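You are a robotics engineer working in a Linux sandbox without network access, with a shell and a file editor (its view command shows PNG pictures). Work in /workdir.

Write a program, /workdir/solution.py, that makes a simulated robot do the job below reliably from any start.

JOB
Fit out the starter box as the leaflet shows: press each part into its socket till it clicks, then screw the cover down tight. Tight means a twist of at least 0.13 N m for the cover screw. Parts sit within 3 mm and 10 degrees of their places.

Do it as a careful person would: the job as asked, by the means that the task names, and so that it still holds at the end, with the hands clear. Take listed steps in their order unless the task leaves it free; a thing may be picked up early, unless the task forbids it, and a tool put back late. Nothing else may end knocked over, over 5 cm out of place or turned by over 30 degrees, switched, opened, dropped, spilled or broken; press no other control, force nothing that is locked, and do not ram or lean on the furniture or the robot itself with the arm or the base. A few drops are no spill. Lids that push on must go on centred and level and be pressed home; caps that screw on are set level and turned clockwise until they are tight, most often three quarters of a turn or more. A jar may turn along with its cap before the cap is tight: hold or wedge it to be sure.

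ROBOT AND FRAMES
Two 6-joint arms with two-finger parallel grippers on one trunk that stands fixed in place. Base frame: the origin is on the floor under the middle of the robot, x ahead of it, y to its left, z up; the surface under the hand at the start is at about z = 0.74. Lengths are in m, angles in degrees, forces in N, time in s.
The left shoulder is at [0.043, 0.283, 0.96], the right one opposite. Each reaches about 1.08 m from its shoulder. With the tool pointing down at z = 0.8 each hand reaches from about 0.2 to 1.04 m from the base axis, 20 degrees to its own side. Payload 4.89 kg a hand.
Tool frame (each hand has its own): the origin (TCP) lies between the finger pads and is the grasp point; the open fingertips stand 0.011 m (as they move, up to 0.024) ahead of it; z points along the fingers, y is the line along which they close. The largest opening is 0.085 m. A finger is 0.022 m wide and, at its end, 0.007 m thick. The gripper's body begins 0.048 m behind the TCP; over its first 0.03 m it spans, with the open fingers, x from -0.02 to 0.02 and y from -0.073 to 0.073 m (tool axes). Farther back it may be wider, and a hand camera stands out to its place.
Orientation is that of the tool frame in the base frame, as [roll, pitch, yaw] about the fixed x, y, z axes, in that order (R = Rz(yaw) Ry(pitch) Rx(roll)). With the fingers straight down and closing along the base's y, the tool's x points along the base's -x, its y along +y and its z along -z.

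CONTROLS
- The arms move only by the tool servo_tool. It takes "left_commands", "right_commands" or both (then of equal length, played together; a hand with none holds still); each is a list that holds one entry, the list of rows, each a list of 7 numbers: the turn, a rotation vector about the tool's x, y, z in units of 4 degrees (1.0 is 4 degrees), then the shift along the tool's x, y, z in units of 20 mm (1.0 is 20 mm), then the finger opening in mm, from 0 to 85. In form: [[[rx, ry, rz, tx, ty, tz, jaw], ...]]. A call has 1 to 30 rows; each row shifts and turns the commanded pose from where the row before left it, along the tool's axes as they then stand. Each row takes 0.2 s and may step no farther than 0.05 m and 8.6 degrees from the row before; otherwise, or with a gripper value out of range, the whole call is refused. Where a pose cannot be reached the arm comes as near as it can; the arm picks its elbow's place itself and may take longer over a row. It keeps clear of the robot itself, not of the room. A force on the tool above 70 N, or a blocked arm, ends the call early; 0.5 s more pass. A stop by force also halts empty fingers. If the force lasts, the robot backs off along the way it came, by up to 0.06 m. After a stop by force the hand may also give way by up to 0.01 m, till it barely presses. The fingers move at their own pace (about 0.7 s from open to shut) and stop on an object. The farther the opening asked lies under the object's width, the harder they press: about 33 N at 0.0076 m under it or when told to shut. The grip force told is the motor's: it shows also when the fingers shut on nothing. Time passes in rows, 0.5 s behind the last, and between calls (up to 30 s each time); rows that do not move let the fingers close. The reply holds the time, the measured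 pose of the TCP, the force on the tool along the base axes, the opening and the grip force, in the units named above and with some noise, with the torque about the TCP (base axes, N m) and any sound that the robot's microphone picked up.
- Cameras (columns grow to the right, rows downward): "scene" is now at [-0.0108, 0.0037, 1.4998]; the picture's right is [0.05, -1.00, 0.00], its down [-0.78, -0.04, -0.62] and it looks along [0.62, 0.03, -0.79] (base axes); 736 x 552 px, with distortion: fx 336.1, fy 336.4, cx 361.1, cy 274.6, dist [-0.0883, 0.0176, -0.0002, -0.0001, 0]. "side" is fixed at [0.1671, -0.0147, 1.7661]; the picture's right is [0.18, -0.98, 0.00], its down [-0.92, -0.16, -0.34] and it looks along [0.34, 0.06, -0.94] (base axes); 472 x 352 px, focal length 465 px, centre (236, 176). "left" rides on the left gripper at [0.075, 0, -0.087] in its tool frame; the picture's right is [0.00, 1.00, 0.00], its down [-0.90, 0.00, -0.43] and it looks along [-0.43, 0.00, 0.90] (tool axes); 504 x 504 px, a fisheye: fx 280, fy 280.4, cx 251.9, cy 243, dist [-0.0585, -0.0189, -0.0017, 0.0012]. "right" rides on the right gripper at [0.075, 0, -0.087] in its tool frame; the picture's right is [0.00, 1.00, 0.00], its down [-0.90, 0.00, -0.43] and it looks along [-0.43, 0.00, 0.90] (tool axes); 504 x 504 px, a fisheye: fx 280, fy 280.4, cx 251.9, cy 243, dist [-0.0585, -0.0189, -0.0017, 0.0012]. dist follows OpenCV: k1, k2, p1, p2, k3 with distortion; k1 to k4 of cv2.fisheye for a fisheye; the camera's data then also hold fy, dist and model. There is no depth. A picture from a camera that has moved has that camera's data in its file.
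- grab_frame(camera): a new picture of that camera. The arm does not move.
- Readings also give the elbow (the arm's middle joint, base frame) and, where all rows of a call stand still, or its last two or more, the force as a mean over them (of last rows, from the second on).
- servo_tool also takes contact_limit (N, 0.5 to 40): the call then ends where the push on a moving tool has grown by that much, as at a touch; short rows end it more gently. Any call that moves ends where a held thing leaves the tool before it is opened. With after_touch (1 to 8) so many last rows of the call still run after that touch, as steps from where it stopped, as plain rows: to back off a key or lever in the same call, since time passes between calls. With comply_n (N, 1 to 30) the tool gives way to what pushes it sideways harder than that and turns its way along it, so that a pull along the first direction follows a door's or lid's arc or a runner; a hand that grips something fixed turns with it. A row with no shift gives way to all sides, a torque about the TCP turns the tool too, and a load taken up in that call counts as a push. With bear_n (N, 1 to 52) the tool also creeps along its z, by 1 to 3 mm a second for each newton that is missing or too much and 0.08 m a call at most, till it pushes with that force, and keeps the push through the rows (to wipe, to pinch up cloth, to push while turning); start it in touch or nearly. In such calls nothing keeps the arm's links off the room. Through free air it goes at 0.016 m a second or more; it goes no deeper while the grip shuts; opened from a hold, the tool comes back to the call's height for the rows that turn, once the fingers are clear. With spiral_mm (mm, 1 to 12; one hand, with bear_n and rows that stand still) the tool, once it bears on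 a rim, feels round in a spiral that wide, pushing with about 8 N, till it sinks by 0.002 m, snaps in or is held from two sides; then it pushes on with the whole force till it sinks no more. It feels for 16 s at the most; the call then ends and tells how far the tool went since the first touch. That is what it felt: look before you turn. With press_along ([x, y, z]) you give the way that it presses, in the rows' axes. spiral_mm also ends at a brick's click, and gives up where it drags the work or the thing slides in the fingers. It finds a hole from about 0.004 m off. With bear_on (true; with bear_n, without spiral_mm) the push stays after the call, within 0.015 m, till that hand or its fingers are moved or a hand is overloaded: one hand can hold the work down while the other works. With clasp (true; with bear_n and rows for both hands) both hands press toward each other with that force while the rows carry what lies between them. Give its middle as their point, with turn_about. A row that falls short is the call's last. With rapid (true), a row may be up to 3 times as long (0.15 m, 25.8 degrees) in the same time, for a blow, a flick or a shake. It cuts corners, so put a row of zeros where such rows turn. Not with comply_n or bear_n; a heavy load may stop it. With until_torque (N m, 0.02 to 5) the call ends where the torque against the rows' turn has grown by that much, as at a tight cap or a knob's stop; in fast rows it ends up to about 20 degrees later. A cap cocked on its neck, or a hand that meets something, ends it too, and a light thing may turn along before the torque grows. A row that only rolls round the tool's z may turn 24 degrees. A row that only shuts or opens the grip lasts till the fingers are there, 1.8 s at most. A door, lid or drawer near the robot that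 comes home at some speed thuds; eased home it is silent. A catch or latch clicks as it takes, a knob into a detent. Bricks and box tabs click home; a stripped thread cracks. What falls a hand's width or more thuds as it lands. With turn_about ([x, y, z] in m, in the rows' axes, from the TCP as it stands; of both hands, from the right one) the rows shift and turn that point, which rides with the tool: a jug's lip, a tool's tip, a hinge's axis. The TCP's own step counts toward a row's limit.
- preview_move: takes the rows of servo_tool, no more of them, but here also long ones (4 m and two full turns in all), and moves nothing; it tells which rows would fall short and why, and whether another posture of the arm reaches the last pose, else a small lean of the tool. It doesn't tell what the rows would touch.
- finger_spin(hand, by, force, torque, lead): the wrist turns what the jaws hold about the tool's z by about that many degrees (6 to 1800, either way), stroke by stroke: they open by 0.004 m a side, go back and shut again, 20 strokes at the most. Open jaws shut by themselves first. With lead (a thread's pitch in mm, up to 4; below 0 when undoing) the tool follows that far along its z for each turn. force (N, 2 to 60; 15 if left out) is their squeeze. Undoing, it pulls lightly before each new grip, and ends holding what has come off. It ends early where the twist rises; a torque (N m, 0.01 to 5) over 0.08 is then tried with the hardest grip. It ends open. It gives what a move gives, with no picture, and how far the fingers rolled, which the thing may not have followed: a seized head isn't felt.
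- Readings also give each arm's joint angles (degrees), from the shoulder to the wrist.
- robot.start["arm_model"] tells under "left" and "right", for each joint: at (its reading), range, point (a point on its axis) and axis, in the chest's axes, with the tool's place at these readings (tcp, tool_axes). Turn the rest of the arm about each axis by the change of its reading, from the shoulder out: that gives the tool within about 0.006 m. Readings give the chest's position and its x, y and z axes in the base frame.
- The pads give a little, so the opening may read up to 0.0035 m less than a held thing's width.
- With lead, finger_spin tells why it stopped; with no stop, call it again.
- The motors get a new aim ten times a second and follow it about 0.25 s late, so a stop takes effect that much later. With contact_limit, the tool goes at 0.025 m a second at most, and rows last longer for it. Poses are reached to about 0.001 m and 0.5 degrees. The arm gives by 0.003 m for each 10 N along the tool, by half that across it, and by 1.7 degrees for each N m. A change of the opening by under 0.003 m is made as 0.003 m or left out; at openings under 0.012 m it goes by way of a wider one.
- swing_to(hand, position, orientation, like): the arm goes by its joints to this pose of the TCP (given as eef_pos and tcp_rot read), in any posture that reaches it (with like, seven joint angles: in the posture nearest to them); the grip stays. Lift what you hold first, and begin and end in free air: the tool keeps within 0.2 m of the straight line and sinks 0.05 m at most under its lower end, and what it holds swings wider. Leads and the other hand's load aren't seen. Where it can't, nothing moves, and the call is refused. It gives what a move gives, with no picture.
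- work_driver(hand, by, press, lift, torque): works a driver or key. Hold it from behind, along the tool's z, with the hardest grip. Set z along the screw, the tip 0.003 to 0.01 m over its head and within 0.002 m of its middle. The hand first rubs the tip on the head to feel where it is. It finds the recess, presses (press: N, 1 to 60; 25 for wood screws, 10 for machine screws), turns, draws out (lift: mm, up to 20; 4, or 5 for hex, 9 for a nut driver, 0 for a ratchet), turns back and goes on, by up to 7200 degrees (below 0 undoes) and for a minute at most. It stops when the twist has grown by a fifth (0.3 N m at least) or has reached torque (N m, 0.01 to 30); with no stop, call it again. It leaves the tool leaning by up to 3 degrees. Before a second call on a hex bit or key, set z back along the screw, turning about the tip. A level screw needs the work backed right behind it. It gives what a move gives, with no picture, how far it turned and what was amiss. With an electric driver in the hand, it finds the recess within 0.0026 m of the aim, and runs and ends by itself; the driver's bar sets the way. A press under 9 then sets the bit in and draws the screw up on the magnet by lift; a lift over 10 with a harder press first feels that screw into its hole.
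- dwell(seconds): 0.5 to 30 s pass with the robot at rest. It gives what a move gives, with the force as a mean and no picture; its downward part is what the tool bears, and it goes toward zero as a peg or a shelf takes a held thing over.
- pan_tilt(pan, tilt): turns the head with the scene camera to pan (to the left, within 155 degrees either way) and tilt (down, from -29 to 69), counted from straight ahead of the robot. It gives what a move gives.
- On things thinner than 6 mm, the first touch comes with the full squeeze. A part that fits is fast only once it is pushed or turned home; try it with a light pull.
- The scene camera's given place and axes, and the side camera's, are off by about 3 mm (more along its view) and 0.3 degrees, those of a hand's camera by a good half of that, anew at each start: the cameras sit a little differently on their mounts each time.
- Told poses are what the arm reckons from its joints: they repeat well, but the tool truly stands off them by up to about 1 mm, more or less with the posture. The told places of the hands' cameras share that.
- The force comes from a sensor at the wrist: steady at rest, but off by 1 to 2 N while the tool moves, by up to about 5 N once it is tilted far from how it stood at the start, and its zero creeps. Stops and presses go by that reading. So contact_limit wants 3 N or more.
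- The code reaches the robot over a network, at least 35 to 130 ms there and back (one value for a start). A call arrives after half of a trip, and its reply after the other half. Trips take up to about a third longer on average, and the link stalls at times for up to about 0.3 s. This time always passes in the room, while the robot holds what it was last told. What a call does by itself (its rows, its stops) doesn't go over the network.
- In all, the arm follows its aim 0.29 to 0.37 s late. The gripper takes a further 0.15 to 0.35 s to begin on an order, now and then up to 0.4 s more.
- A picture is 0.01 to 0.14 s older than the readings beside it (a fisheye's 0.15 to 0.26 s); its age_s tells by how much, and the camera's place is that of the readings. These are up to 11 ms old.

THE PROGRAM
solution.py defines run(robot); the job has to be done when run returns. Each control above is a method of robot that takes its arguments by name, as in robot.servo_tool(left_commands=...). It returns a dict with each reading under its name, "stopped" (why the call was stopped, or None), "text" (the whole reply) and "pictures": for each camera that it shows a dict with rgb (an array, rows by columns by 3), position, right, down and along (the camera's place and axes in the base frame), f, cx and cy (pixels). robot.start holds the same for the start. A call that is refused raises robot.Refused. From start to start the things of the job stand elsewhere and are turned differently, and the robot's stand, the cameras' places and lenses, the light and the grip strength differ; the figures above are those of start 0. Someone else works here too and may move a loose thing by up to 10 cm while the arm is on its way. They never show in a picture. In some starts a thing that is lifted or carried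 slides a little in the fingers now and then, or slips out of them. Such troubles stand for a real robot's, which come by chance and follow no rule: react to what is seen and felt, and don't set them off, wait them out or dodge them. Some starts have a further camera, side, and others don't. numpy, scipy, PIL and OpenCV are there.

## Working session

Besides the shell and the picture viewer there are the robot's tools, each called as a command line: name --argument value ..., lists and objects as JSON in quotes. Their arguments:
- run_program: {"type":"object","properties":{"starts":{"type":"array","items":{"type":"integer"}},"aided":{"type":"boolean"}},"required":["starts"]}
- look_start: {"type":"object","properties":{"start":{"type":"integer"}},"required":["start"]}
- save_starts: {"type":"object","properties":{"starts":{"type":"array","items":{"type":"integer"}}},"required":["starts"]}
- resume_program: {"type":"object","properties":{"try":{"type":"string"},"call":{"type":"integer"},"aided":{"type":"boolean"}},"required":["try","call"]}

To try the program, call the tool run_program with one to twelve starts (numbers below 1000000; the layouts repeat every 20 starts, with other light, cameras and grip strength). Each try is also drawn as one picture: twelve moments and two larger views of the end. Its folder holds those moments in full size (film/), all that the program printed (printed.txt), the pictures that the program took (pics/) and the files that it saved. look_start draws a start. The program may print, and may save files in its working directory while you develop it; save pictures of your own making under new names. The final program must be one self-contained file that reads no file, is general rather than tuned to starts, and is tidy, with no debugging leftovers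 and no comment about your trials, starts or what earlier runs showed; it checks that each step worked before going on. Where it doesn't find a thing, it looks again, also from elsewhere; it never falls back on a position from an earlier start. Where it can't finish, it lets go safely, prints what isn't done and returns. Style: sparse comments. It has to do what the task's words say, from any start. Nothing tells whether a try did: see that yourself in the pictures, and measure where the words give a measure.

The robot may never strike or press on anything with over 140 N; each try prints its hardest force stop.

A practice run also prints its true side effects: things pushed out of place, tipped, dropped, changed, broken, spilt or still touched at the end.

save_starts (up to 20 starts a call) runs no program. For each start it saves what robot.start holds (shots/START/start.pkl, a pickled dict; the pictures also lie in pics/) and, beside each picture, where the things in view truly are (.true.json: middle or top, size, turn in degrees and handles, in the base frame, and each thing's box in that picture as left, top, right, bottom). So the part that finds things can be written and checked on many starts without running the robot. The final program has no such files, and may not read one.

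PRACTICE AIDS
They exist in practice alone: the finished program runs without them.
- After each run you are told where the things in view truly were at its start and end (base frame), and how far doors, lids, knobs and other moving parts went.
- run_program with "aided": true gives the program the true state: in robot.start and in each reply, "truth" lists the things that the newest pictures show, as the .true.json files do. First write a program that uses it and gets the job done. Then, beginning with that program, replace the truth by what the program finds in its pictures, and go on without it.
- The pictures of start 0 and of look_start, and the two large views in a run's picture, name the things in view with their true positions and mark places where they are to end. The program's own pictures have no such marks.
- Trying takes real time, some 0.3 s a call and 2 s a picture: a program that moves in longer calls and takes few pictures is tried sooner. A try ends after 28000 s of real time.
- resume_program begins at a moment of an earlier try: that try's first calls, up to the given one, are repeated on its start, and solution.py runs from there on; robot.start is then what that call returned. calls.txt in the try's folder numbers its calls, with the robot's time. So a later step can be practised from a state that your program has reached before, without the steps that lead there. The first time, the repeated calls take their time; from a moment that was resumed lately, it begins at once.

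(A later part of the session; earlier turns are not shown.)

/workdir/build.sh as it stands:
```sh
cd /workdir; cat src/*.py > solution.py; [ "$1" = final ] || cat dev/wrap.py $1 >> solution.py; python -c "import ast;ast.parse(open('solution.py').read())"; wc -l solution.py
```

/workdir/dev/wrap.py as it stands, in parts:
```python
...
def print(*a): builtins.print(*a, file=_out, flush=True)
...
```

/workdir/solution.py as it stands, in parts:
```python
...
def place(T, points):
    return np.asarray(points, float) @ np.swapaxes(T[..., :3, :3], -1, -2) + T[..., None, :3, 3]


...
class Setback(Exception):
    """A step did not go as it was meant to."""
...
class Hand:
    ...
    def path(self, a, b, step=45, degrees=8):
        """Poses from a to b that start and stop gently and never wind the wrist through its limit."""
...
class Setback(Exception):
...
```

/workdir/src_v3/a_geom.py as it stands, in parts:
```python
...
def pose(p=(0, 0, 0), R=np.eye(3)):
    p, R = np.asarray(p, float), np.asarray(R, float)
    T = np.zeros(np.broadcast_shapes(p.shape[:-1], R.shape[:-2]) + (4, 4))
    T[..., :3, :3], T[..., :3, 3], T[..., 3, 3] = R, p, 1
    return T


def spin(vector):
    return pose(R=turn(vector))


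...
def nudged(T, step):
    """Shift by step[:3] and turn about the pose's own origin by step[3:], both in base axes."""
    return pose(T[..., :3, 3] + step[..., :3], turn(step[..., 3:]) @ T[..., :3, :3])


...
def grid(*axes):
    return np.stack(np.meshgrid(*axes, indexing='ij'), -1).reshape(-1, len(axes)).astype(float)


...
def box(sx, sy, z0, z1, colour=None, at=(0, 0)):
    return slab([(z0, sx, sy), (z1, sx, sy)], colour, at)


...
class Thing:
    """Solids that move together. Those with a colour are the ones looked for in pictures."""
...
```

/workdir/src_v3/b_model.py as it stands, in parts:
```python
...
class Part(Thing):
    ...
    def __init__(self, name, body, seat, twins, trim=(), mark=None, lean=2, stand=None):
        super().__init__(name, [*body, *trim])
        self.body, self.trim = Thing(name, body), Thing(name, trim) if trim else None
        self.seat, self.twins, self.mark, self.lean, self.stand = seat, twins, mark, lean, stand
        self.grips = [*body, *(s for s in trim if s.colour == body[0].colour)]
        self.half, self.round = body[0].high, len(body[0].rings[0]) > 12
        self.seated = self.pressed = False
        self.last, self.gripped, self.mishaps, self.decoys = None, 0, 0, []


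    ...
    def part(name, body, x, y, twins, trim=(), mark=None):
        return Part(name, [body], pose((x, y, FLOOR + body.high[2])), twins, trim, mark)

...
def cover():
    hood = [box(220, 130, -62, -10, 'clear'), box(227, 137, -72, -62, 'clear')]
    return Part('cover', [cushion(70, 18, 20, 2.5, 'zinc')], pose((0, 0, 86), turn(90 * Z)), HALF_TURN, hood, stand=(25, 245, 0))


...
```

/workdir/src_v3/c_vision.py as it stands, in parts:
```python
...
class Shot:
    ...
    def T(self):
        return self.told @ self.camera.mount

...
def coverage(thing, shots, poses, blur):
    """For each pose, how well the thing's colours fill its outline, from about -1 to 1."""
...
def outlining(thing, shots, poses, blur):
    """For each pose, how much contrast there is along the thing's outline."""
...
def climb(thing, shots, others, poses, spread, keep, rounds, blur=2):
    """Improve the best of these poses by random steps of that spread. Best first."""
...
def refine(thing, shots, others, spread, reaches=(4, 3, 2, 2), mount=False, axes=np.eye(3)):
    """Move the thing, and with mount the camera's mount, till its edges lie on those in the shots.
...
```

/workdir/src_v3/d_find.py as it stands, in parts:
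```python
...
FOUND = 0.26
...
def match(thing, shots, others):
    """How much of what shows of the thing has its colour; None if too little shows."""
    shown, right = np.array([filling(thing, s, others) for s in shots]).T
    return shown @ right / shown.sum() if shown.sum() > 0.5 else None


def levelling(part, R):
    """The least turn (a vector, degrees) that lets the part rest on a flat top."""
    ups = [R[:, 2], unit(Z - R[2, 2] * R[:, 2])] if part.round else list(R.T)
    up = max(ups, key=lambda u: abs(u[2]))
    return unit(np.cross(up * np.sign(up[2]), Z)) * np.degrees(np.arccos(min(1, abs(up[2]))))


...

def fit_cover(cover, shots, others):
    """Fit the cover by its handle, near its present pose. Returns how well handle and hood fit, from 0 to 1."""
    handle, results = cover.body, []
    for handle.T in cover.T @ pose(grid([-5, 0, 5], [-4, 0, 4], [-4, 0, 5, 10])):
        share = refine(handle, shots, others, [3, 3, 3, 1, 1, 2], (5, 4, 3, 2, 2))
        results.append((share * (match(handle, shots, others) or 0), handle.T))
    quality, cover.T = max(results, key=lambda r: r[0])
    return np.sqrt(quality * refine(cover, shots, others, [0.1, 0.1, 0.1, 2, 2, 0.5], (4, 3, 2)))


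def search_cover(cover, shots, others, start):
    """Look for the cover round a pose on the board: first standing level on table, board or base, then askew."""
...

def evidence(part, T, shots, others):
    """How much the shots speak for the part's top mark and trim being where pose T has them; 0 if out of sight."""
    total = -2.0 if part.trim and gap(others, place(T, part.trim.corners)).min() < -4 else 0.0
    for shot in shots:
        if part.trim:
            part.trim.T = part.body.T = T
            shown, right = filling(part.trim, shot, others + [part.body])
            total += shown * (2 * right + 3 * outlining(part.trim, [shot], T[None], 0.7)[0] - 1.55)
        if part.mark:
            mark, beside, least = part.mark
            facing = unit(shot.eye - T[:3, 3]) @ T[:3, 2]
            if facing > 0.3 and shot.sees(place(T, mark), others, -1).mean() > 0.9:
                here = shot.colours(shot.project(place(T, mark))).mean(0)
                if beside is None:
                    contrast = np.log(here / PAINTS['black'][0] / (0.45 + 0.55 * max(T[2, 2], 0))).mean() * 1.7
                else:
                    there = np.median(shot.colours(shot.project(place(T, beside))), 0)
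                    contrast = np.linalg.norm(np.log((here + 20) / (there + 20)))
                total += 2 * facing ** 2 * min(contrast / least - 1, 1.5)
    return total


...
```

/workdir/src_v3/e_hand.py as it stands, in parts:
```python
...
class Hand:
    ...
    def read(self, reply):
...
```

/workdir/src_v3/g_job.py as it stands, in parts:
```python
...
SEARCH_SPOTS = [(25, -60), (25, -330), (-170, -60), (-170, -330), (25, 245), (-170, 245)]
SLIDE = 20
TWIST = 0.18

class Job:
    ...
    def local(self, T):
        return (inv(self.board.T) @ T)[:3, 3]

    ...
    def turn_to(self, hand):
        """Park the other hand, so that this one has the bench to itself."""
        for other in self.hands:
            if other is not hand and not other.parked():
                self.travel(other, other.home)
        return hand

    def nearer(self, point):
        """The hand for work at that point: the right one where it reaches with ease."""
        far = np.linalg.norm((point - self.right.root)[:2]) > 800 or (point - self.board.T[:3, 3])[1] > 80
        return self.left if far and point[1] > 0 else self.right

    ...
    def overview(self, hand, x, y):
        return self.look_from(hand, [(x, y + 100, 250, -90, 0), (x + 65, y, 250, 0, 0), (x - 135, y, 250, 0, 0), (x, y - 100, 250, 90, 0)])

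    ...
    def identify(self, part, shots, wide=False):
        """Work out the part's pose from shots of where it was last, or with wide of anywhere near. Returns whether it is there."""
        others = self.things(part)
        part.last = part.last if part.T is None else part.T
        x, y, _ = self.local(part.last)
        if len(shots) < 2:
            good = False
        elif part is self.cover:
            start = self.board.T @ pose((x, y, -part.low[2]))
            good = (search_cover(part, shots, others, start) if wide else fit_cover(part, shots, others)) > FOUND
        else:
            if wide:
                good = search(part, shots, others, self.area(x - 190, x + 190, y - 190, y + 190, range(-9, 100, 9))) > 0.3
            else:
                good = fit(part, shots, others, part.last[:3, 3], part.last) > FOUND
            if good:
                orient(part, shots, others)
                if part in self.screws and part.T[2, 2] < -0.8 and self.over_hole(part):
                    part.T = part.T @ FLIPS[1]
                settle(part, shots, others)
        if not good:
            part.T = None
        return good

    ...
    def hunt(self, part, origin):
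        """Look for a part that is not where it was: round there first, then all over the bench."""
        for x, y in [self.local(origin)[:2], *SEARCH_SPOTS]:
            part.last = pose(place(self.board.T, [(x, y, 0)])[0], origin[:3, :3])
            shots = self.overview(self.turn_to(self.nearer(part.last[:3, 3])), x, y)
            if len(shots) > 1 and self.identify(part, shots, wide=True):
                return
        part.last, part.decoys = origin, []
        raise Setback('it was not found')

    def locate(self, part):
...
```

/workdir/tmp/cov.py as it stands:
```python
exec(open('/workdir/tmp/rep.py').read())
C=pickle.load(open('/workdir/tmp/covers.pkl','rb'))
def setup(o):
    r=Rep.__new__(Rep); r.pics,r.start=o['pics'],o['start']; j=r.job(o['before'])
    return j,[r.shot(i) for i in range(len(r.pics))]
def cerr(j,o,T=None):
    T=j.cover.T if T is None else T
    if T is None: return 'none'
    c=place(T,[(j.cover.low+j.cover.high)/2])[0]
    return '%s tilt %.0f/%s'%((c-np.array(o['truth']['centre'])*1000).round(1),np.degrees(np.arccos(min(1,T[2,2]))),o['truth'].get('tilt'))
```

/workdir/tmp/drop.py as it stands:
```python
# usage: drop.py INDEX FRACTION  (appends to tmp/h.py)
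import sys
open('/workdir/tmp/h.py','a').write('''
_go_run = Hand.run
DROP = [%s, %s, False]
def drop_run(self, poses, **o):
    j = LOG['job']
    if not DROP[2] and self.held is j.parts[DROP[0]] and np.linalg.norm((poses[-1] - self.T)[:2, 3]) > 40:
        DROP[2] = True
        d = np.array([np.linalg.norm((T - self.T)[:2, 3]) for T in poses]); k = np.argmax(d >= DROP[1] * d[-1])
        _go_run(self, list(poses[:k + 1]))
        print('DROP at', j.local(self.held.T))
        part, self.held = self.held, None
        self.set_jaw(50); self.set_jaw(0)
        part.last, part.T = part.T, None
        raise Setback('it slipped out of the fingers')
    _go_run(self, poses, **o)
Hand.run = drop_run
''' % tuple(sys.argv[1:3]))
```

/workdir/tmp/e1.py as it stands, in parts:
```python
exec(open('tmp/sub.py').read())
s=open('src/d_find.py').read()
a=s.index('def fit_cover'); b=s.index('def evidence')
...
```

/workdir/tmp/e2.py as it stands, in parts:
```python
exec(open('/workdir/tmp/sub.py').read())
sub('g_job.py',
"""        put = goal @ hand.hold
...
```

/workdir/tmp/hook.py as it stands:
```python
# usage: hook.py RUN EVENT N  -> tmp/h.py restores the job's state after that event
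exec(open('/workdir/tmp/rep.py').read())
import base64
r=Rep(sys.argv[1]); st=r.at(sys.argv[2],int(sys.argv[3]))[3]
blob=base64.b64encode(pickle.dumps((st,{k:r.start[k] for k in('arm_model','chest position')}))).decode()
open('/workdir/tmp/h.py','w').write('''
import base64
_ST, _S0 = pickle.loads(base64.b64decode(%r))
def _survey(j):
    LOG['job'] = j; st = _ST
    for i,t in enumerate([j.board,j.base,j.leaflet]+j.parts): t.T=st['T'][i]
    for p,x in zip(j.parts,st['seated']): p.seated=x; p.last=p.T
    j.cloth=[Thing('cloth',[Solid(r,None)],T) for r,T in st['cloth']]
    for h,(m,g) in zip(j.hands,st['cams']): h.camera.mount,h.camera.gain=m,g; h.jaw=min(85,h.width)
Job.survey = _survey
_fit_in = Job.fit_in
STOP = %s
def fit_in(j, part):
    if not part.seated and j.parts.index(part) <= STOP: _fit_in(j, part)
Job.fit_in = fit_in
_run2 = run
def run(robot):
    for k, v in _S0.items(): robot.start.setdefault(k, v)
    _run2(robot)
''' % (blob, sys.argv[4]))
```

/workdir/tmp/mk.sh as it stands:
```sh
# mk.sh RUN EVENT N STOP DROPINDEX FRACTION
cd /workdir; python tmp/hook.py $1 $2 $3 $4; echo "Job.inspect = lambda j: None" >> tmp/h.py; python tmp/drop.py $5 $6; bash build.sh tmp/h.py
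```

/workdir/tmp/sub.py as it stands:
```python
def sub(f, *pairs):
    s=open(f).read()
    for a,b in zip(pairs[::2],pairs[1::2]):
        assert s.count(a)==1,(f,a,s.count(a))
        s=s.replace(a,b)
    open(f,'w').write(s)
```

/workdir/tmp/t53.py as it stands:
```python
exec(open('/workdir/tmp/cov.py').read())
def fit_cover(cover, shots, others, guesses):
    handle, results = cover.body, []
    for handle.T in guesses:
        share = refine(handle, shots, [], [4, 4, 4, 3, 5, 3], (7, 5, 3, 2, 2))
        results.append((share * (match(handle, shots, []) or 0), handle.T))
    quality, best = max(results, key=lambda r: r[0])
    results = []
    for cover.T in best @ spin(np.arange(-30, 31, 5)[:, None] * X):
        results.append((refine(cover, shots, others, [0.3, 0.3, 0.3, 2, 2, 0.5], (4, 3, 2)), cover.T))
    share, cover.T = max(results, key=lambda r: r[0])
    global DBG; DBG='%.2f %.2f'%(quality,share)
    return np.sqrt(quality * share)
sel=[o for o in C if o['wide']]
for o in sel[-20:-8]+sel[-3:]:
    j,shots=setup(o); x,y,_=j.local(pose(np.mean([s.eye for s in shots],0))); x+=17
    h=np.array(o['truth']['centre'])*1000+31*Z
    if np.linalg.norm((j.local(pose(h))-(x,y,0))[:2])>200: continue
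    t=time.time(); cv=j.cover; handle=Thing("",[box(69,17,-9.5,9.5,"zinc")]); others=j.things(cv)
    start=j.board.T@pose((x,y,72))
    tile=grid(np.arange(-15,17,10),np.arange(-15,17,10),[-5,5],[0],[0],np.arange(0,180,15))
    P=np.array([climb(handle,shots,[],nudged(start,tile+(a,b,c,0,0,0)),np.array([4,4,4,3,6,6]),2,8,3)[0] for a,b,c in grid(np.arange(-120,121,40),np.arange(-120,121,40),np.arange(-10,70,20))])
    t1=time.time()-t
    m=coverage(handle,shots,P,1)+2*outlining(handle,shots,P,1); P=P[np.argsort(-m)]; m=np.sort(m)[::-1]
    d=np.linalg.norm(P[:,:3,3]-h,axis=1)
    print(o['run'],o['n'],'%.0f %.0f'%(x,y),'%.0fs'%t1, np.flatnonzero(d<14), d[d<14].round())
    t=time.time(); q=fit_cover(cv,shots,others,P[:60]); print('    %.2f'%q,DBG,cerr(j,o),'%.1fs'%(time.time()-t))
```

```bash
cd /workdir/src && cat ../tmp/sub.py && python - <<'E'
s=open('d_find.py').read()
a=s.index('def fit_cover'); b=s.index('def evidence')
new='''def fit_cover(cover, shots, others, guesses):
    """Fit the cover's handle from these poses, then roll the hood about it. Returns how well both fit, from 0 to 1."""
    handle, results = cover.body, []
    for handle.T in guesses:
        share = refine(handle, shots, [], [4, 4, 4, 3, 5, 3], (7, 5, 3, 2, 2))
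        results.append((share * (match(handle, shots, []) or 0), handle.T))
    quality, best = max(results, key=lambda r: r[0])
    level, results = nudged(best, np.r_[0, 0, 0, levelling(cover, best[:3, :3])]), []
    for cover.T in (level, *best @ spin(np.arange(-30, 31, 5)[:, None] * X)):
        share = refine(cover, shots, others, [0.3, 0.3, 0.3, 2, 2, 0.5], (4, 3, 2))
        results.append((share * (1 if cover.T[2, 2] > 0.9999 else 0.85), cover.T))
    share, cover.T = max(results, key=lambda r: r[0])
    return np.sqrt(quality * share)


def handles(shots, around):
    """Poses round this one in which the shots seem to show the cover's handle, likeliest first."""
    handle, steps = Thing('handle', [box(69, 17, -9.5, 9.5, 'zinc')]), np.arange(-120, 121, 40)
    tile = grid(np.arange(-15, 16, 10), np.arange(-15, 16, 10), [-5, 5], [0], [0], np.arange(0, 180, 15))
    poses = np.array([climb(handle, shots, [], nudged(around, tile + shift), np.array([4, 4, 4, 3, 6, 6]), 2, 8, 3)[0]
                      for shift in grid(steps, steps, np.arange(-10, 70, 20), [0], [0], [0])])
    return poses[np.argsort(-coverage(handle, shots, poses, 1) - 2 * outlining(handle, shots, poses, 1))[:60]]


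'''
open('d_find.py','w').write(s[:a]+new+s[b:])
s=open('g_job.py').read()
old='''            start = self.board.T @ pose((x, y, -part.low[2]))
            good = (search_cover(part, shots, others, start) if wide else fit_cover(part, shots, others)) > FOUND
'''
new='''            near = part.last @ pose(grid([-5, 0, 5], [-4, 0, 4], [-4, 0, 5, 10]))
            good = fit_cover(part, shots, others, handles(shots, self.board.T @ pose((x, y, -part.low[2]))) if wide else near) > 0.36
'''
assert old in s
open('g_job.py','w').write(s.replace(old,new))
E
cd .. && cat > tmp/t55.py <<'E'
exec(open('/workdir/tmp/cov.py').read())
_f=fit_cover
def fit_cover(*a):
    global Q; Q=_f(*a); return Q
wide=bool(int(sys.argv[1]))
for o in [o for o in C if bool(o['wide'])==wide]:
    j,shots=setup(o); cv=j.cover
    if len(shots)<2: continue
    if wide:
        x,y,_=j.local(pose(np.mean([s.eye for s in shots],0))); x+=17
        cv.T=None; cv.last=j.board.T@pose((x,y,72))
        h=np.array(o['truth']['centre'])*1000+31*Z
        d=np.linalg.norm((j.local(pose(h))-(x,y,0))[:2])
    else:
        d=0
        if cv.T is None: continue
    t=time.time(); g=j.identify(cv,shots,wide)
    print(o['run'],o['n'],len(shots),'d%.0f'%d,g,'%.2f %s %.0fs'%(Q,cerr(j,o),time.time()-t),flush=True)
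E
(OMP_NUM_THREADS=1 python tmp/t55.py 1 > tmp/t55w.txt 2>&1 &) ; OMP_NUM_THREADS=1 timeout 570 python tmp/t55.py 0
```

```text
def sub(f, *pairs):
    s=open(f).read()
    for a,b in zip(pairs[::2],pairs[1::2]):
        assert s.count(a)==1,(f,a,s.count(a))
        s=s.replace(a,b)
    open(f,'w').write(s)
013_start0 165 4 d0 True 0.59 [-0.1  0.1 -1.2] tilt 0/0 4s
013_start0 170 4 d0 True 0.59 [-0.  -0.  -1.3] tilt 0/0 4s
013_start0 175 4 d0 True 0.55 [-0.3 -0.  -1.2] tilt 0/0 2s
013_start0 180 4 d0 True 0.57 [-0.2  0.  -1.2] tilt 0/0 2s
013_start0 185 4 d0 True 0.58 [-0.2 -0.1 -1.2] tilt 0/0 2s
013_start0 190 4 d0 True 0.58 [-0.3  0.1 -1.2] tilt 0/0 2s
013_start0 195 4 d0 True 0.55 [-0.2 -0.  -1.2] tilt 0/0 3s
013_start0 200 4 d0 True 0.59 [-0.1  0.1 -1.3] tilt 0/0 3s
013_start0 205 4 d0 True 0.57 [-0.3  0.1 -1.2] tilt 0/0 2s
013_start1 155 4 d0 True 0.52 [-0.2  0.9 -1.9] tilt 0/0 2s
013_start2 153 4 d0 True 0.56 [ 0.2  0.6 -1.1] tilt 0/0 2s
013_start3 153 4 d0 True 0.58 [-0.4  0.6 -1.7] tilt 0/0 2s
014_start4 141 4 d0 True 0.54 [ 0.1  0.1 -1.2] tilt 0/0 3s
014_start4 146 4 d0 True 0.60 [-0.   0.  -0.8] tilt 0/0 3s
014_start4 154 4 d0 True 0.60 [ 0.1  0.1 -0.9] tilt 0/0 3s
014_start5 128 4 d0 True 0.58 [-0.   0.6 -1.7] tilt 0/0 2s
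014_start5 133 4 d0 True 0.57 [-0.6  0.1 -0.3] tilt 0/0 2s
014_start6 141 4 d0 True 0.52 [-0.3 -0.2 -1.4] tilt 0/0 2s
014_start6 146 4 d0 True 0.53 [ 0.6 -0.4 -0.6] tilt 0/0 2s
014_start7 189 4 d0 True 0.51 [ 0.4  0.5 -1.1] tilt 0/0 3s
014_start7 194 4 d0 True 0.57 [-0.1  0.6 -1. ] tilt 0/0 3s
014_start8 136 4 d0 True 0.55 [-0.6  0.1 -1.1] tilt 0/0 2s
014_start8 141 4 d0 True 0.54 [-0.7  0.4 -0.4] tilt 0/0 2s
014_start8 180 4 d0 True 0.54 [-0.6  0.4 -0.4] tilt 0/0 3s
014_start8 192 4 d0 True 0.53 [-0.6  0.2 -0.3] tilt 0/0 4s
014_start9 147 4 d0 True 0.53 [ 0.4  0.9 -1.2] tilt 0/0 2s
014_start9 152 4 d0 True 0.56 [-0.6 -0.8 -1.3] tilt 0/0 2s
015_start11 184 4 d0 True 0.52 [ 0.2  0.2 -1.1] tilt 0/0 3s
015_start11 189 4 d0 True 0.55 [-0.5  0.2 -1.4] tilt 0/0 3s
015_start12 167 4 d0 True 0.48 [-0.1  1.1 -0.8] tilt 0/0 3s
015_start12 172 4 d0 True 0.53 [-0.1 -0.3 -0.3] tilt 0/0 3s
015_start16 218 4 d0 True 0.59 [ 0.3  1.3 -1. ] tilt 0/0 3s
015_start16 223 4 d0 True 0.56 [-0.4  0.6 -0.2] tilt 0/0 3s
016_start10 159 4 d0 True 0.49 [ 0.2  0.3 -1.4] tilt 0/0 3s
016_start10 164 4 d0 True 0.50 [ 0.4  0.6 -1.3] tilt 0/0 3s
016_start13 148 4 d0 False 0.30 none 3s
016_start13 153 4 d0 True 0.54 [ 0.4  0.5 -1.2] tilt 0/0 3s
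016_start14 141 4 d0 True 0.37 [ 0.2 -1.5  1.4] tilt 0/0 2s
016_start14 146 4 d0 True 0.55 [ 0.1 -0.8 -1. ] tilt 0/0 3s
016_start15 148 4 d0 True 0.53 [ 0.3  0.3 -1.7] tilt 0/0 3s
016_start15 153 4 d0 True 0.57 [-0.6  0.5 -0.4] tilt 0/0 4s
016_start17 137 4 d0 True 0.62 [ 0.4  0.8 -0.5] tilt 0/0 4s
016_start17 142 4 d0 True 0.52 [-0.2 -0.7 -0.3] tilt 0/0 3s
021_start0 192 4 d0 True 0.56 [ 0.1  0.4 -1.2] tilt 0/0 5s
021_start0 197 4 d0 True 0.50 [-0.6  1.1 -0.6] tilt 0/0 6s
021_start14 133 4 d0 True 0.55 [ 0.1 -0.4 -0.7] tilt 0/0 6s
021_start14 138 4 d0 True 0.55 [ 0.3 -0.4 -1.2] tilt 0/0 7s
021_start17 146 4 d0 True 0.55 [ 0.4  0.8 -0.8] tilt 0/0 5s
021_start17 151 4 d0 True 0.47 [ 0.2 -0.7 -0.1] tilt 0/0 4s
021_start18 131 4 d0 True 0.51 [ 0.3  0.8 -1.3] tilt 0/0 5s
021_start18 136 4 d0 True 0.54 [-0.5  0.9 -0.7] tilt 0/0 5s
021_start19 166 4 d0 True 0.59 [-0.1  1.  -0.5] tilt 0/0 4s
021_start19 171 4 d0 True 0.64 [-0.6  0.2 -0.8] tilt 0/0 3s
022_start1 130 4 d0 True 0.52 [ 0.2  1.  -2. ] tilt 0/0 5s
022_start1 135 4 d0 True 0.49 [-0.3  0.4  0.1] tilt 0/0 3s
022_start13 148 4 d0 True 0.50 [-0.3 -0.4 -1. ] tilt 0/0 2s
022_start13 153 4 d0 True 0.56 [ 0.1 -0.1 -1.1] tilt 0/0 4s
022_start2 123 4 d0 True 0.57 [ 0.2  0.7 -1. ] tilt 0/0 5s
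022_start2 128 4 d0 True 0.49 [-0.1 -0.2 -0.4] tilt 0/0 3s
022_start7 144 4 d0 True 0.52 [ 0.2  0.5 -1.3] tilt 0/0 3s
022_start7 149 4 d0 True 0.58 [ 0.2  0.3 -0.9] tilt 0/0 4s
028_start23 158 4 d0 True 0.52 [ 0.1  0.4 -1.2] tilt 0/0 4s
028_start23 163 4 d0 True 0.53 [-0.9 -0.1 -1. ] tilt 0/0 4s
028_start24 133 4 d0 True 0.55 [ 1.   0.7 -0.2] tilt 0/0 3s
028_start24 138 4 d0 True 0.57 [ 0.2  1.  -1. ] tilt 0/0 3s
028_start25 163 4 d0 True 0.57 [-0.4 -0.1 -1.1] tilt 0/0 3s
028_start25 168 4 d0 True 0.59 [ 0.9 -0.7 -0.1] tilt 0/0 3s
028_start26 137 4 d0 True 0.54 [ 0.3  0.5 -1.2] tilt 0/0 2s
028_start26 142 4 d0 True 0.52 [-0.6 -0.1 -0.7] tilt 0/0 2s
028_start28 146 4 d0 True 0.51 [-0.1  0.5 -1.2] tilt 0/0 2s
028_start28 151 4 d0 True 0.50 [ 0.1  0.  -1.4] tilt 0/0 2s
029_start24 4 4 d0 True 0.56 [ 1.1  0.8 -0.2] tilt 0/0 2s
029_start24 13 4 d0 True 0.54 [1.4 0.6 0.5] tilt 13/14 3s
029_start24 18 4 d0 True 0.55 [ 0.6  1.2 -0.9] tilt 0/0 3s
030_start24 4 4 d0 True 0.58 [ 1.2  0.7 -0.3] tilt 0/0 3s
```

```bash
cd /workdir && grep -h "find_base" runs/016_start13/log.txt runs/022_start13/log.txt runs/016_start14/log.txt runs/021_start14/log.txt; grep -h "identify cover" runs/016_start13/log.txt runs/022_start13/log.txt runs/016_start14/log.txt runs/021_start14/log.txt; cat tmp/t55w.txt
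```

```text
  t26 #4 find_base [646.2  96.4 756.9] mount [ 0.1  0.6 -1.4] [array([645.,  95., 793.])] (13s)
  t105 #12 find_base [645.2  95.4 756.8] mount [-0.  -0.3 -0.9] [array([645.,  95., 793.])] (13s)
  t26 #4 find_base [644.4  94.8 756.6] mount [-1.7 -0.6 -1.8] [array([645.,  95., 793.])] (25s)
  t115 #12 find_base [645.2  95.2 756.7] mount [-0.3 -0.3 -1. ] [array([645.,  95., 793.])] (24s)
  t28 #4 find_base [596.7  -4.  757.7] mount [-0.7  1.1 -3.6] [array([595.,  -5., 793.])] (13s)
  t104 #12 find_base [595.4  -5.6 756.8] mount [ 0.3 -0.3 -1.3] [array([595.,  -5., 793.])] (13s)
  t27 #4 find_base [595.1  -5.6 757.3] mount [-2.4 -0.1 -3.9] [array([595.,  -5., 793.])] (26s)
  t116 #12 find_base [595.5  -5.6 756.5] mount [ 0.3 -0.6 -1. ] [array([595.,  -5., 793.])] (25s)
  t56 #8 identify cover n4 True q0.30 ev0.00 [ 22.5 246.8  79.3] up[-0. -0.  1.] err[-1.3  2.7  7.2] tilt 1/0 (25s)
  t1736 #148 identify cover n4 True q0.29 ev0.00 [ 23.  243.5  73.8] up[ 0. -0.  1.] err[-1.5 -1.6  1.5] tilt 1/0 (3s)
  t1814 #153 identify cover n4 True q0.54 ev0.00 [ 0.1 -0.9 85.2] up[-0.  0.  1.] err[ 0.4  0.5 -1.1] tilt 0/0 (4s)
  t67 #8 identify cover n4 True q0.51 ev0.00 [ 24.6 244.7  70.8] up[-0.  0.  1.] err[-0.4 -0.3 -1.6] tilt 0/0 (22s)
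  t1765 #148 identify cover n4 True q0.50 ev0.00 [ 23.6 244.5  71.5] up[-0. -0.  1.] err[-0.3 -0.4 -0.9] tilt 0/0 (3s)
  t1840 #153 identify cover n4 True q0.56 ev0.00 [-0.2 -0.4 85.4] up[ 0. -0.  1.] err[ 0.1 -0.1 -0.9] tilt 0/0 (3s)
  t56 #8 identify cover n4 True q0.40 ev0.00 [ 22.8 243.8  74.5] up[-0. -0.  1.] err[-0.6 -0.4  3.1] tilt 1/0 (25s)
  t1616 #141 identify cover n4 True q0.37 ev0.00 [ 25.8 244.3  73.7] up[-0. -0.  1.] err[ 0.2 -1.4  1.5] tilt 0/0 (3s)
  t1689 #146 identify cover n4 True q0.54 ev0.00 [ 0.7 -0.2 85.5] up[-0.  0.  1.] err[ 0.1 -0.8 -0.7] tilt 0/0 (4s)
  t69 #8 identify cover n4 True q0.55 ev0.00 [ 25.1 245.1  71.6] up[-0.  0.  1.] err[-0.  -0.3 -0.1] tilt 1/0 (24s)
  t1522 #133 identify cover n4 True q0.53 ev0.00 [ 25.5 245.1  72.1] up[-0. -0.  1.] err[ 0.2 -0.4 -0.4] tilt 0/0 (3s)
  t1593 #138 identify cover n4 True q0.55 ev0.00 [-0.1 -0.8 85.6] up[-0.  0.  1.] err[ 0.3 -0.4 -1. ] tilt 0/0 (4s)
013_start0 8 4 d15 True 0.56 [-0.2 -0.3 -1.6] tilt 0/0 25s
013_start1 8 4 d2 True 0.55 [-0.1  0.9 -2.4] tilt 0/0 23s
013_start2 8 4 d1 True 0.57 [ 0.3  0.6 -1.4] tilt 0/0 19s
013_start3 8 4 d1 True 0.55 [-0.3  0.3 -2.1] tilt 0/0 22s
014_start4 8 4 d1 True 0.59 [ 0.   0.1 -1.8] tilt 0/0 20s
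014_start4 150 4 d9 True 0.59 [-0.1 -0.  -1.2] tilt 0/0 17s
014_start5 8 4 d2 True 0.56 [-0.2  0.6 -2.2] tilt 0/0 22s
014_start6 8 4 d2 True 0.54 [-0.4 -0.4 -2.1] tilt 0/0 18s
014_start7 8 4 d2 True 0.48 [ 0.1  0.5 -1.1] tilt 0/0 21s
014_start8 8 4 d3 True 0.57 [-0.5  0.3 -1.9] tilt 0/0 25s
014_start8 145 4 d2 True 0.54 [-0.4  0.4 -1. ] tilt 0/0 21s
```

```bash
sleep 575; cat /workdir/tmp/t55w.txt | tail -n +12
```

```text
014_start8 149 4 d65 True 0.55 [-0.9  0.3 -0.7] tilt 0/0 21s
014_start8 153 4 d332 False 0.10 none 20s
014_start8 156 3 d146 True 0.51 [-0.7  1.2  0.1] tilt 1/0 14s
014_start8 158 2 d399 False 0.13 none 9s
014_start8 162 4 d246 False 0.19 none 18s
014_start8 165 3 d240 False 0.30 none 15s
014_start8 169 4 d65 True 0.55 [-1.   0.4 -0.8] tilt 0/0 20s
014_start8 173 4 d331 False 0.09 none 19s
014_start8 176 3 d145 False 0.26 none 14s
014_start8 184 4 d2 True 0.50 [-0.4  0.6 -0.9] tilt 0/0 16s
014_start8 188 4 d65 True 0.56 [-1.   0.3 -0.7] tilt 0/0 17s
014_start9 8 4 d2 True 0.55 [ 0.5  0.7 -1.7] tilt 0/0 16s
015_start11 8 4 d1 True 0.53 [ 0.3  0.1 -1.5] tilt 1/0 22s
015_start12 8 4 d2 True 0.54 [-0.2  1.  -1.5] tilt 0/0 21s
015_start13 8 4 d2 False 0.33 none 22s
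015_start15 8 4 d1 True 0.52 [ 0.5  0.3 -2.1] tilt 0/0 20s
015_start16 8 4 d2 True 0.53 [ 0.1  1.3 -1.4] tilt 0/0 21s
016_start10 8 4 d1 True 0.58 [-0.   0.  -1.9] tilt 0/0 18s
016_start13 8 4 d2 False 0.33 none 22s
016_start14 8 4 d2 True 0.38 [-0.7  1.6  2.9] tilt 4/0 20s
016_start15 8 4 d1 True 0.53 [ 0.4  0.3 -1.8] tilt 1/0 22s
016_start17 8 4 d1 True 0.59 [ 0.2  0.7 -1.1] tilt 0/0 21s
021_start0 8 4 d41 True 0.59 [-0.1  0.2 -1.6] tilt 0/0 21s
021_start14 8 4 d2 True 0.58 [ 0.1 -0.4 -0.7] tilt 0/0 17s
021_start17 8 4 d1 True 0.55 [ 0.4  0.7 -1.3] tilt 1/0 17s
021_start18 8 4 d12 True 0.50 [ 0.2  0.6 -1.6] tilt 0/0 17s
021_start19 8 4 d1 True 0.60 [-0.3  0.8 -1. ] tilt 0/0 18s
022_start1 8 4 d2 True 0.52 [-0.2  0.9 -2.1] tilt 0/0 18s
022_start13 8 4 d1 True 0.52 [-0.4 -0.3 -1.9] tilt 0/0 20s
022_start2 8 4 d1 True 0.55 [ 0.2  0.6 -1.2] tilt 0/0 21s
022_start3 8 4 d1 True 0.58 [-0.4  0.4 -2.2] tilt 0/0 20s
022_start7 8 4 d1 True 0.54 [ 0.2  0.4 -1.4] tilt 1/0 19s
```

```bash
sleep 400; cat /workdir/tmp/t55w.txt | tail -n +45; pgrep -f t55
```

```text
028_start24 8 4 d1 True 0.61 [ 1.   0.6 -0.6] tilt 1/0 16s
028_start25 8 4 d2 True 0.61 [-0.7 -0.2 -1.9] tilt 0/0 17s
028_start26 8 4 d2 True 0.59 [ 0.3  0.3 -1.6] tilt 0/0 16s
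028_start28 8 4 d1 True 0.57 [-0.1  0.4 -1.9] tilt 0/0 16s
029_start24 9 4 d9 True 0.53 [ 1.2  0.5 -0.1] tilt 13/14 17s
030_start24 9 4 d30 True 0.37 [-1.3  8.4 -1.6] tilt 12/12 19s
030_start24 13 4 d148 False 0.18 none 18s
030_start24 17 4 d418 False 0.11 none 19s
030_start24 21 4 d217 False 0.23 none 19s
030_start24 25 4 d446 False 0.08 none 20s
030_start24 29 4 d161 False 0.20 none 16s
030_start24 33 4 d226 False 0.17 none 16s
030_start24 37 4 d30 True 0.37 [-1.5  9.6 -2.4] tilt 12/12 17s
030_start24 41 4 d148 False 0.17 none 18s
030_start24 45 4 d418 False 0.10 none 17s
030_start24 49 4 d217 False 0.24 none 17s
030_start24 53 4 d446 False 0.09 none 16s
030_start24 57 4 d161 False 0.21 none 17s
030_start24 61 4 d226 False 0.16 none 17s
030_start24 197 4 d161 False 0.21 none 17s
030_start24 249 4 d161 False 0.24 none 17s
030_start24 357 4 d161 False 0.22 none 17s
```

```bash
cd /workdir/src && python - <<'E'
import sys; sys.path.insert(0,'../tmp')
from sub import sub
sub('g_job.py',
'''            near = part.last @ pose(grid([-5, 0, 5], [-4, 0, 4], [-4, 0, 5, 10]))
            good = fit_cover(part, shots, others, handles(shots, self.board.T @ pose((x, y, -part.low[2]))) if wide else near) > 0.36
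''','''            near = part.last @ pose(grid([-5, 0, 5], [-4, 0, 4], [-4, 0, 5, 10]))
            good = fit_cover(part, shots, others, handles(shots, self.board.T @ pose((x, y, -part.low[2]))) if wide else near) > 0.3
''',
'''        """Look for a part that is not where it was: round there first, then all over the bench."""
        for x, y in [self.local(origin)[:2], *SEARCH_SPOTS]:
            part.last = pose(place(self.board.T, [(x, y, 0)])[0], origin[:3, :3])
            shots = self.overview(self.turn_to(self.nearer(part.last[:3, 3])), x, y)
            if len(shots) > 1 and self.identify(part, shots, wide=True):
                return
        part.last, part.decoys = origin, []
        raise Setback('it was not found')
''','''        """Look for a part that is not where it was: round there first, then all over the bench, then again from elsewhere."""
        for shift in SEARCH_SHIFTS[part.sweeps:]:
            for x, y in np.vstack([self.local(origin)[:2], SEARCH_SPOTS]) + shift:
                part.last = pose(place(self.board.T, [(x, y, 0)])[0], origin[:3, :3])
                shots = self.overview(self.turn_to(self.nearer(part.last[:3, 3])), x, y)
                if len(shots) > 1 and self.identify(part, shots, wide=True):
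                    return
            part.sweeps, part.decoys = part.sweeps + 1, []
        raise LookupError(f'the {part.name} was not found')
''',
'''SLIDE = 20
''','''SEARCH_SHIFTS = [(0, 0), (60, -90), (-50, 90), (30, 30)]
SLIDE = 20
''')
sub('b_model.py','''        self.last, self.gripped, self.mishaps, self.decoys = None, 0, 0, []
''','''        self.gripped = self.mishaps = self.sweeps = 0
        self.last, self.decoys = None, []
''')
E
cd .. && bash tmp/mk.sh 028_start24 inspect 129 10 10 0.75 && cat >> solution.py <<'E'
SEARCH_SHIFTS = SEARCH_SHIFTS[:1]
_adv = Job.advance; _N = [0]
def adv(j, p):
    _N[0] += 1
    if _N[0] > 6: raise LookupError('cap')
    _adv(j, p)
Job.advance = adv
E
```

```text
1684 solution.py
```

resume_program --try "028_start24" --call 593 --aided true

```text
start 24: the program ran to its end; ended at 1681 s after 67 calls; force stops 0; side effects: none; picture: runs/031_start24/film.png
truly, at the start (base frame, m): starter cover middle [0.67, 0.34, 0.798], turned 0.0 degrees; start capacitor middle [0.77, 0.116, 0.774], turned -163.0 degrees; air switch middle [0.683, -0.101, 0.771], turned -167.0 degrees; start relay middle [0.804, -0.268, 0.751], turned -45.0 degrees; surge module middle [0.753, -0.268, 0.758], turned -90.0 degrees; overload breaker middle [0.748, -0.007, 0.765], turned 173.0 degrees; red jumper middle [0.51, -0.094, 0.747], turned -130.0 degrees; yellow jumper middle [0.557, -0.157, 0.764], turned 127.0 degrees; green jumper middle [0.51, -0.039, 0.747], turned 38.0 degrees; cartridge fuse middle [0.67, -0.167, 0.768], turned 0.0 degrees; cartridge fuse middle [0.67, -0.221, 0.768], turned 0.0 degrees; cover screw middle [0.598, 0.242, 0.772], turned -90.0 degrees; cover screw middle [0.598,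 -0.06, 0.772], turned -90.0 degrees; starter base middle [0.645, 0.095, 0.793], turned -90.0 degrees; shop towel middle [0.746, -0.432, 0.756], its own corners [[0.772, -0.454, 0.741], [0.806, -0.365, 0.772], [0.766, -0.325, 0.741], [0.647, -0.539, 0.741]], 27% lying open; starter kit board middle [0.67, 0.095, 0.755], turned -90.0 degrees
truly, at the end (base frame, m): starter cover middle [0.646, 0.096, 0.812], turned -90.0 degrees; start capacitor middle [0.675, 0.16, 0.795], turned -27.0 degrees; air switch middle [0.67, 0.106, 0.784], turned -89.0 degrees; start relay middle [0.674, 0.058, 0.787], turned -90.0 degrees; surge module middle [0.676, 0.022, 0.79], turned 90.0 degrees; overload breaker middle [0.613, 0.019, 0.788], turned -90.0 degrees; red jumper middle [0.611, 0.106, 0.781], turned 90.0 degrees; yellow jumper middle [0.611, 0.078, 0.781], turned 90.0 degrees; green jumper middle [0.611, 0.05, 0.781], turned 90.0 degrees; cartridge fuse middle [0.601, 0.154, 0.78], turned 90.0 degrees; cartridge fuse middle [0.63, 0.154, 0.78], turned -90.0 degrees; cover screw middle [0.598, 0.242, 0.772], turned -89.0 degrees; cover screw middle [0.598, -0.06, 0.772], turned -90.0 degrees
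seated xxxxxxxxxxx--
```

```bash
cd /workdir; cut -c1-220 runs/031_start24/log.txt
```

```text
  t1521 #4 identify cover n4 True q0.54 ev0.00 [ 25.5 244.8  71.6] up[0. 0. 1.] err[ 0.8  0.8 -0.3] tilt 0/0 (2s)
  t1521 #4 choose w18 merit 12.2 tilt 0>0 up[-0.  0.  1.] hold[ 0.   0.  -7.5] room 6.0 6.0 (0s)
  t1542 #5 grip left w18.1 (0s)
DROP at [  6.2  60.9 174.5]
cover: it slipped out of the fingers
  t1568 #9 identify cover n4 True q0.56 ev0.00 [-11.9 113.1  90.8] up[-0.2 -0.   1. ] err[ 0.9 -0.1  0.3] tilt 10/10 (19s)
  t1604 #13 identify cover n4 True q0.56 ev0.00 [-12.2 113.   90.9] up[-0.2 -0.   1. ] err[ 0.7 -0.2  0.4] tilt 10/10 (3s)
  t1604 #13 choose w18 merit 13.3 tilt 10>0 up[ 0. -0.  1.] hold[ 0.   0.  -7.5] room 6.0 6.0 (0s)
  t1623 #14 grip left w18.1 (0s)
      t1637 l [  1.3  -0.6 112. ] F[-1.1  1.4 -1.7] w18.1 | stopped in row 30 (left hand): TOUCH; the commanded pose now | 
  t1637 #14 bring_in high 7.1 (0s)
      t1641 l [  1.5  -0.3 103.7] F[-0.8  1.  -1.7] w18.1 | stopped in row 6 (left hand): it sank and bears again, or is | 
  t1643 #14 install  (0s)
  t1671 #18 identify cover n4 True q0.55 ev0.00 [ 1.2  0.4 84.9] up[0. 0. 1.] err[ 0.2  0.3 -1. ] tilt 0/0 (3s)
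Not done: screw, screw
```

```bash
cd /workdir && tail -32 runs/028_start24/log.txt | cut -c1-200; sed -n '620,660p' runs/028_start24/calls.txt | cut -c1-120
```

```text
  t1475 #125 install SEATED (1s)
  t1503 #129 follow_base [ 1.3 -0.2  1. ] tilt 0.2 | [] (4s)
  t1503 #129 inspect  (15s)
  t1535 #133 identify cover n4 True q0.53 ev0.00 [ 25.7 244.8  71.9] up[0. 0. 1.] err[ 1.1  0.8 -0. ] tilt 0/0 (3s)
  t1535 #133 choose w18 merit 12.1 tilt 0>0 up[ 0. -0.  1.] hold[ 0.   0.  -7.5] room 6.0 6.0 (0s)
  t1557 #134 grip left w18.1 (0s)
      t1578 l [  2.1  -0.2 110.8] F[-1.3  0.6 -1.5] w18.1 | stopped in row 30 (left hand): TOUCH; the commanded pose now | 
  t1578 #134 bring_in high 7.4 (0s)
      t1586 l [ -0.6  -1.5 102.2] F[-0.9  1.6 -1.8] w18.1 | stopped in row 6 (left hand): it sank and bears again, or is | 
  t1588 #134 install  (0s)
  t1616 #138 identify cover n4 True q0.55 ev0.00 [-1.  -1.  85.3] up[ 0. -0.  1.] err[ 0.1  1.  -0.6] tilt 0/0 (3s)
  t1648 #142 identify screw n4 True q0.48 ev0.00 [-46.  146.4  23. ] up[-0. -0.  1.] err[1.2 0.3 0.5] tilt 0/0 (1s)
  t1648 #142 choose w21 merit 10.3 tilt 0>0 up[-0. -0.  1.] hold[ 0.  0. -9.] room 4.9 6.0 (0s)
  t1671 #143 grip left w21.7 (0s)
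  t1684 #144 follow_base [ 1.3 -0.2  1. ] tilt 0.2 | ['[ 12.7 141.2 179.6] up[ 0. -0.  1.] err[0.8 0.1 0.1] tilt 0/1'] (0s)
      t1694 l [  0.7  98.3 104.5] F[-1.7  0.9  1. ] w21.7 | stopped in row 11 (left hand): TOUCH; the commanded pose now | 
  t1694 #144 bring_in high -1.5 (1s)
      t1700 l [  0.2  98.5 104.5] F[0.1 0.5 0.7] w21.7 | stopped in row 6 (left hand): it sank and bears again, or is | 
      t1856 l [  0.6  97.1 101.2] F[-1.2  1.3  0.4] w32.5 | the twist at the wrist rose to the torque asked for | 
  t1883 #148 identify screw n4 True q0.47 ev-2.00 [ 0.4 98.  85.5] up[ 0. -0.  1.] err[ 0.6 -0.1  1. ] tilt 0/0 (1s)
  t1883 #148 install SEATED (2s)
  t1913 #152 identify screw n4 True q0.50 ev0.00 [ -46.9 -154.9   23.1] up[-0. -0.  1.] err[0.1 1.  0.7] tilt 0/0 (1s)
  t1913 #152 choose w21 merit 10.3 tilt 0>0 up[0. 0. 1.] hold[ 0.  0. -9.] room 5.3 6.0 (0s)
  t1936 #153 grip right w21.7 (0s)
  t1947 #154 follow_base [ 1.3 -0.2  1. ] tilt 0.2 | ['[  40.1 -120.4  179.5] up[0. 0. 1.] err[0.1 0.5 0.1] tilt 0/0'] (0s)
      t1954 r [  0.7 -98.8 104.5] F[-0.6  0.9 -0.6] w21.7 | stopped in row 10 (right hand): TOUCH; the commanded pose no | 
  t1954 #154 bring_in high -0.9 (0s)
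      t1960 r [  0.1 -99.5 104.1] F[ 0.   1.9 -0.4] w21.7 | stopped in row 6 (right hand): it sank and bears again, or i | 
      t2123 r [ -0.3 -98.7 101.2] F[ 0.7  0.7 -0.8] w32.5 | the twist at the wrist rose to the torque asked for | 
  t2154 #158 identify screw n4 True q0.48 ev-2.00 [ -0.3 -98.1  84.9] up[0. 0. 1.] err[-0.3  0.8  0.4] tilt 0/0 (1s)
  t2154 #158 install SEATED (2s)
All parts are in and the cover is screwed down.
620 1587.2 s servo_tool
621 1588.5 s servo_tool
622 1593.7 s servo_tool
623 1595.2 s servo_tool
624 1601.7 s servo_tool
625 1601.8 s grab_frame
626 1606.5 s servo_tool
627 1606.6 s grab_frame
628 1611.3 s servo_tool
629 1611.4 s grab_frame
630 1616.2 s servo_tool
631 1616.2 s grab_frame
632 1626.2 s servo_tool
633 1627.3 s servo_tool
634 1628.9 s servo_tool
635 1634.4 s servo_tool
636 1634.4 s grab_frame
637 1638.2 s servo_tool
638 1638.2 s grab_frame
639 1643.4 s servo_tool
640 1643.5 s grab_frame
641 1647.7 s servo_tool
642 1647.7 s grab_frame
643 1655.8 s servo_tool
644 1658.8 s servo_tool
645 1658.8 s grab_frame
646 1660.8 s servo_tool
647 1662.2 s servo_tool
648 1663.5 s servo_tool
649 1664.8 s servo_tool
650 1666.1 s servo_tool
651 1669.6 s servo_tool
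652 1671.0 s servo_tool
653 1672.5 s servo_tool
654 1679.2 s servo_tool
655 1683.8 s servo_tool
656 1683.8 s grab_frame
657 1686.4 s servo_tool
658 1687.7 s servo_tool
659 1689.0 s servo_tool
660 1690.3 s servo_tool
```

```bash
cd /workdir && cat > tmp/cap.py <<'E'
SEARCH_SHIFTS = SEARCH_SHIFTS[:1]
_adv = Job.advance; _N = [0]
def adv(j, p):
    _N[0] += 1
    if _N[0] > 7: raise LookupError('cap')
    _adv(j, p)
Job.advance = adv
E
bash tmp/mk.sh 028_start24 identify 142 11 11 0.95 && cat tmp/cap.py >> solution.py
```

```text
1684 solution.py
```

resume_program --try "028_start24" --call 642 --aided true

```text
start 24: the program ran to its end; ended at 2029 s after 99 calls; force stops 0; side effects: none; picture: runs/032_start24/film.png
truly, at the start (base frame, m): starter cover middle [0.67, 0.34, 0.798], turned 0.0 degrees; start capacitor middle [0.77, 0.116, 0.774], turned -163.0 degrees; air switch middle [0.683, -0.101, 0.771], turned -167.0 degrees; start relay middle [0.804, -0.268, 0.751], turned -45.0 degrees; surge module middle [0.753, -0.268, 0.758], turned -90.0 degrees; overload breaker middle [0.748, -0.007, 0.765], turned 173.0 degrees; red jumper middle [0.51, -0.094, 0.747], turned -130.0 degrees; yellow jumper middle [0.557, -0.157, 0.764], turned 127.0 degrees; green jumper middle [0.51, -0.039, 0.747], turned 38.0 degrees; cartridge fuse middle [0.67, -0.167, 0.768], turned 0.0 degrees; cartridge fuse middle [0.67, -0.221, 0.768], turned 0.0 degrees; cover screw middle [0.598, 0.242, 0.772], turned -90.0 degrees; cover screw middle [0.598, -0.06, 0.772], turned -90.0 degrees; starter base middle [0.645, 0.095, 0.793], turned -90.0 degrees; shop towel middle [0.746, -0.432, 0.756], its own corners [[0.772, -0.454, 0.741], [0.806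, -0.365, 0.772], [0.766, -0.325, 0.741], [0.647, -0.539, 0.741]], 27% lying open; starter kit board middle [0.67, 0.095, 0.755], turned -90.0 degrees
truly, at the end (base frame, m): starter cover middle [0.645, 0.095, 0.812], turned 90.0 degrees; start capacitor middle [0.675, 0.16, 0.795], turned -27.0 degrees; air switch middle [0.669, 0.106, 0.784], turned -89.0 degrees; start relay middle [0.673, 0.058, 0.787], turned -90.0 degrees; surge module middle [0.675, 0.022, 0.79], turned 90.0 degrees; overload breaker middle [0.612, 0.019, 0.788], turned -90.0 degrees; red jumper middle [0.611, 0.106, 0.781], turned 90.0 degrees; yellow jumper middle [0.611, 0.078, 0.781], turned 90.0 degrees; green jumper middle [0.611, 0.05, 0.781], turned 90.0 degrees; cartridge fuse middle [0.601, 0.154, 0.78], turned 90.0 degrees; cartridge fuse middle [0.63, 0.154, 0.78], turned -90.0 degrees; cover screw middle [0.645, 0.194, 0.834], turned -67.0 degrees; cover screw middle [0.598, -0.06, 0.772], turned -90.0 degrees
seated xxxxxxxxxxxx-
```

```bash
cd /workdir; cut -c1-220 runs/032_start24/log.txt
```

```text
  t1662 #4 identify screw n4 True q0.49 ev0.00 [-46.1 146.5  23. ] up[0. 0. 1.] err[1.1 0.4 0.6] tilt 0/0 (1s)
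  t1662 #4 choose w21 merit 10.3 tilt 0>0 up[0. 0. 1.] hold[ 0.  0. -9.] room 4.8 6.0 (0s)
  t1679 #5 grip left w21.7 (0s)
DROP at [ 10.6 141.7 179.7]
      t1692 l [ 10.6 142.3 195.6] F[-1.6  0.8  0.2] w50.3 |  | thud
screw: it slipped out of the fingers
  t1716 #9 identify screw n4 True q0.57 ev6.10 [ 63.4 168.   11.7] up[ 0.1 -1.   0. ] err[1.2 0.3 0.7] tilt 90/90 (1s)
  t1737 #13 identify screw n4 True q0.64 ev5.28 [ 63.2 167.8  11.7] up[-0.1  1.   0. ] err[1.1 0.3 0.7] tilt 90/90 (1s)
  t1737 #13 choose w21 merit 9.4 tilt 45>45 up[0. 0. 1.] hold[-0.   0.  -4.2] room 3.9 3.5 (0s)
  t1756 #14 grip left w22.0 (0s)
  t1766 #15 follow_base [ 1.3 -0.2  1. ] tilt 0.2 | ['[ 15.8 126.  147.1] up[-0.  0.  1.] err[ 0.9 -0.2  0.7] tilt 0/1'] (0s)
      t1777 l [  8.4 111.2 108.5] F[-0.7  2.  -0.1] w22.0 | stopped in row 9 (left hand): TOUCH; the commanded pose now  | 
  t1777 #15 bring_in high 4.2 (1s)
      t1784 l [  7.7 112.1 102.6] F[-0.9  1.3  1.4] w21.7 | stopped in row 6 (left hand): it sank and bears again, or is | 
  t1786 #15 install  (1s)
  t1807 #19 identify screw n4 True q0.55 ev-2.22 [ 0.4 97.8 90.1] up[-0.  0.  1.] err[ 0.5 -0.3  0.6] tilt 0/0 (1s)
  t1807 #19 choose w21 merit 11.5 tilt 0>0 up[-0. -0.  1.] hold[ 0.  0. -9.] room 5.4 6.0 (1s)
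  t1827 #20 grip left w22.0 (0s)
      t1990 l [ -0.1  97.6 101.9] F[-1.4  1.   0.4] w32.5 | the twist at the wrist rose to the torque asked for | 
  t2020 #24 identify screw n4 True q0.50 ev-2.00 [ 0.7 97.9 85.1] up[ 0. -0.  1.] err[ 0.8 -0.2  0.7] tilt 0/0 (1s)
Not done: screw
```

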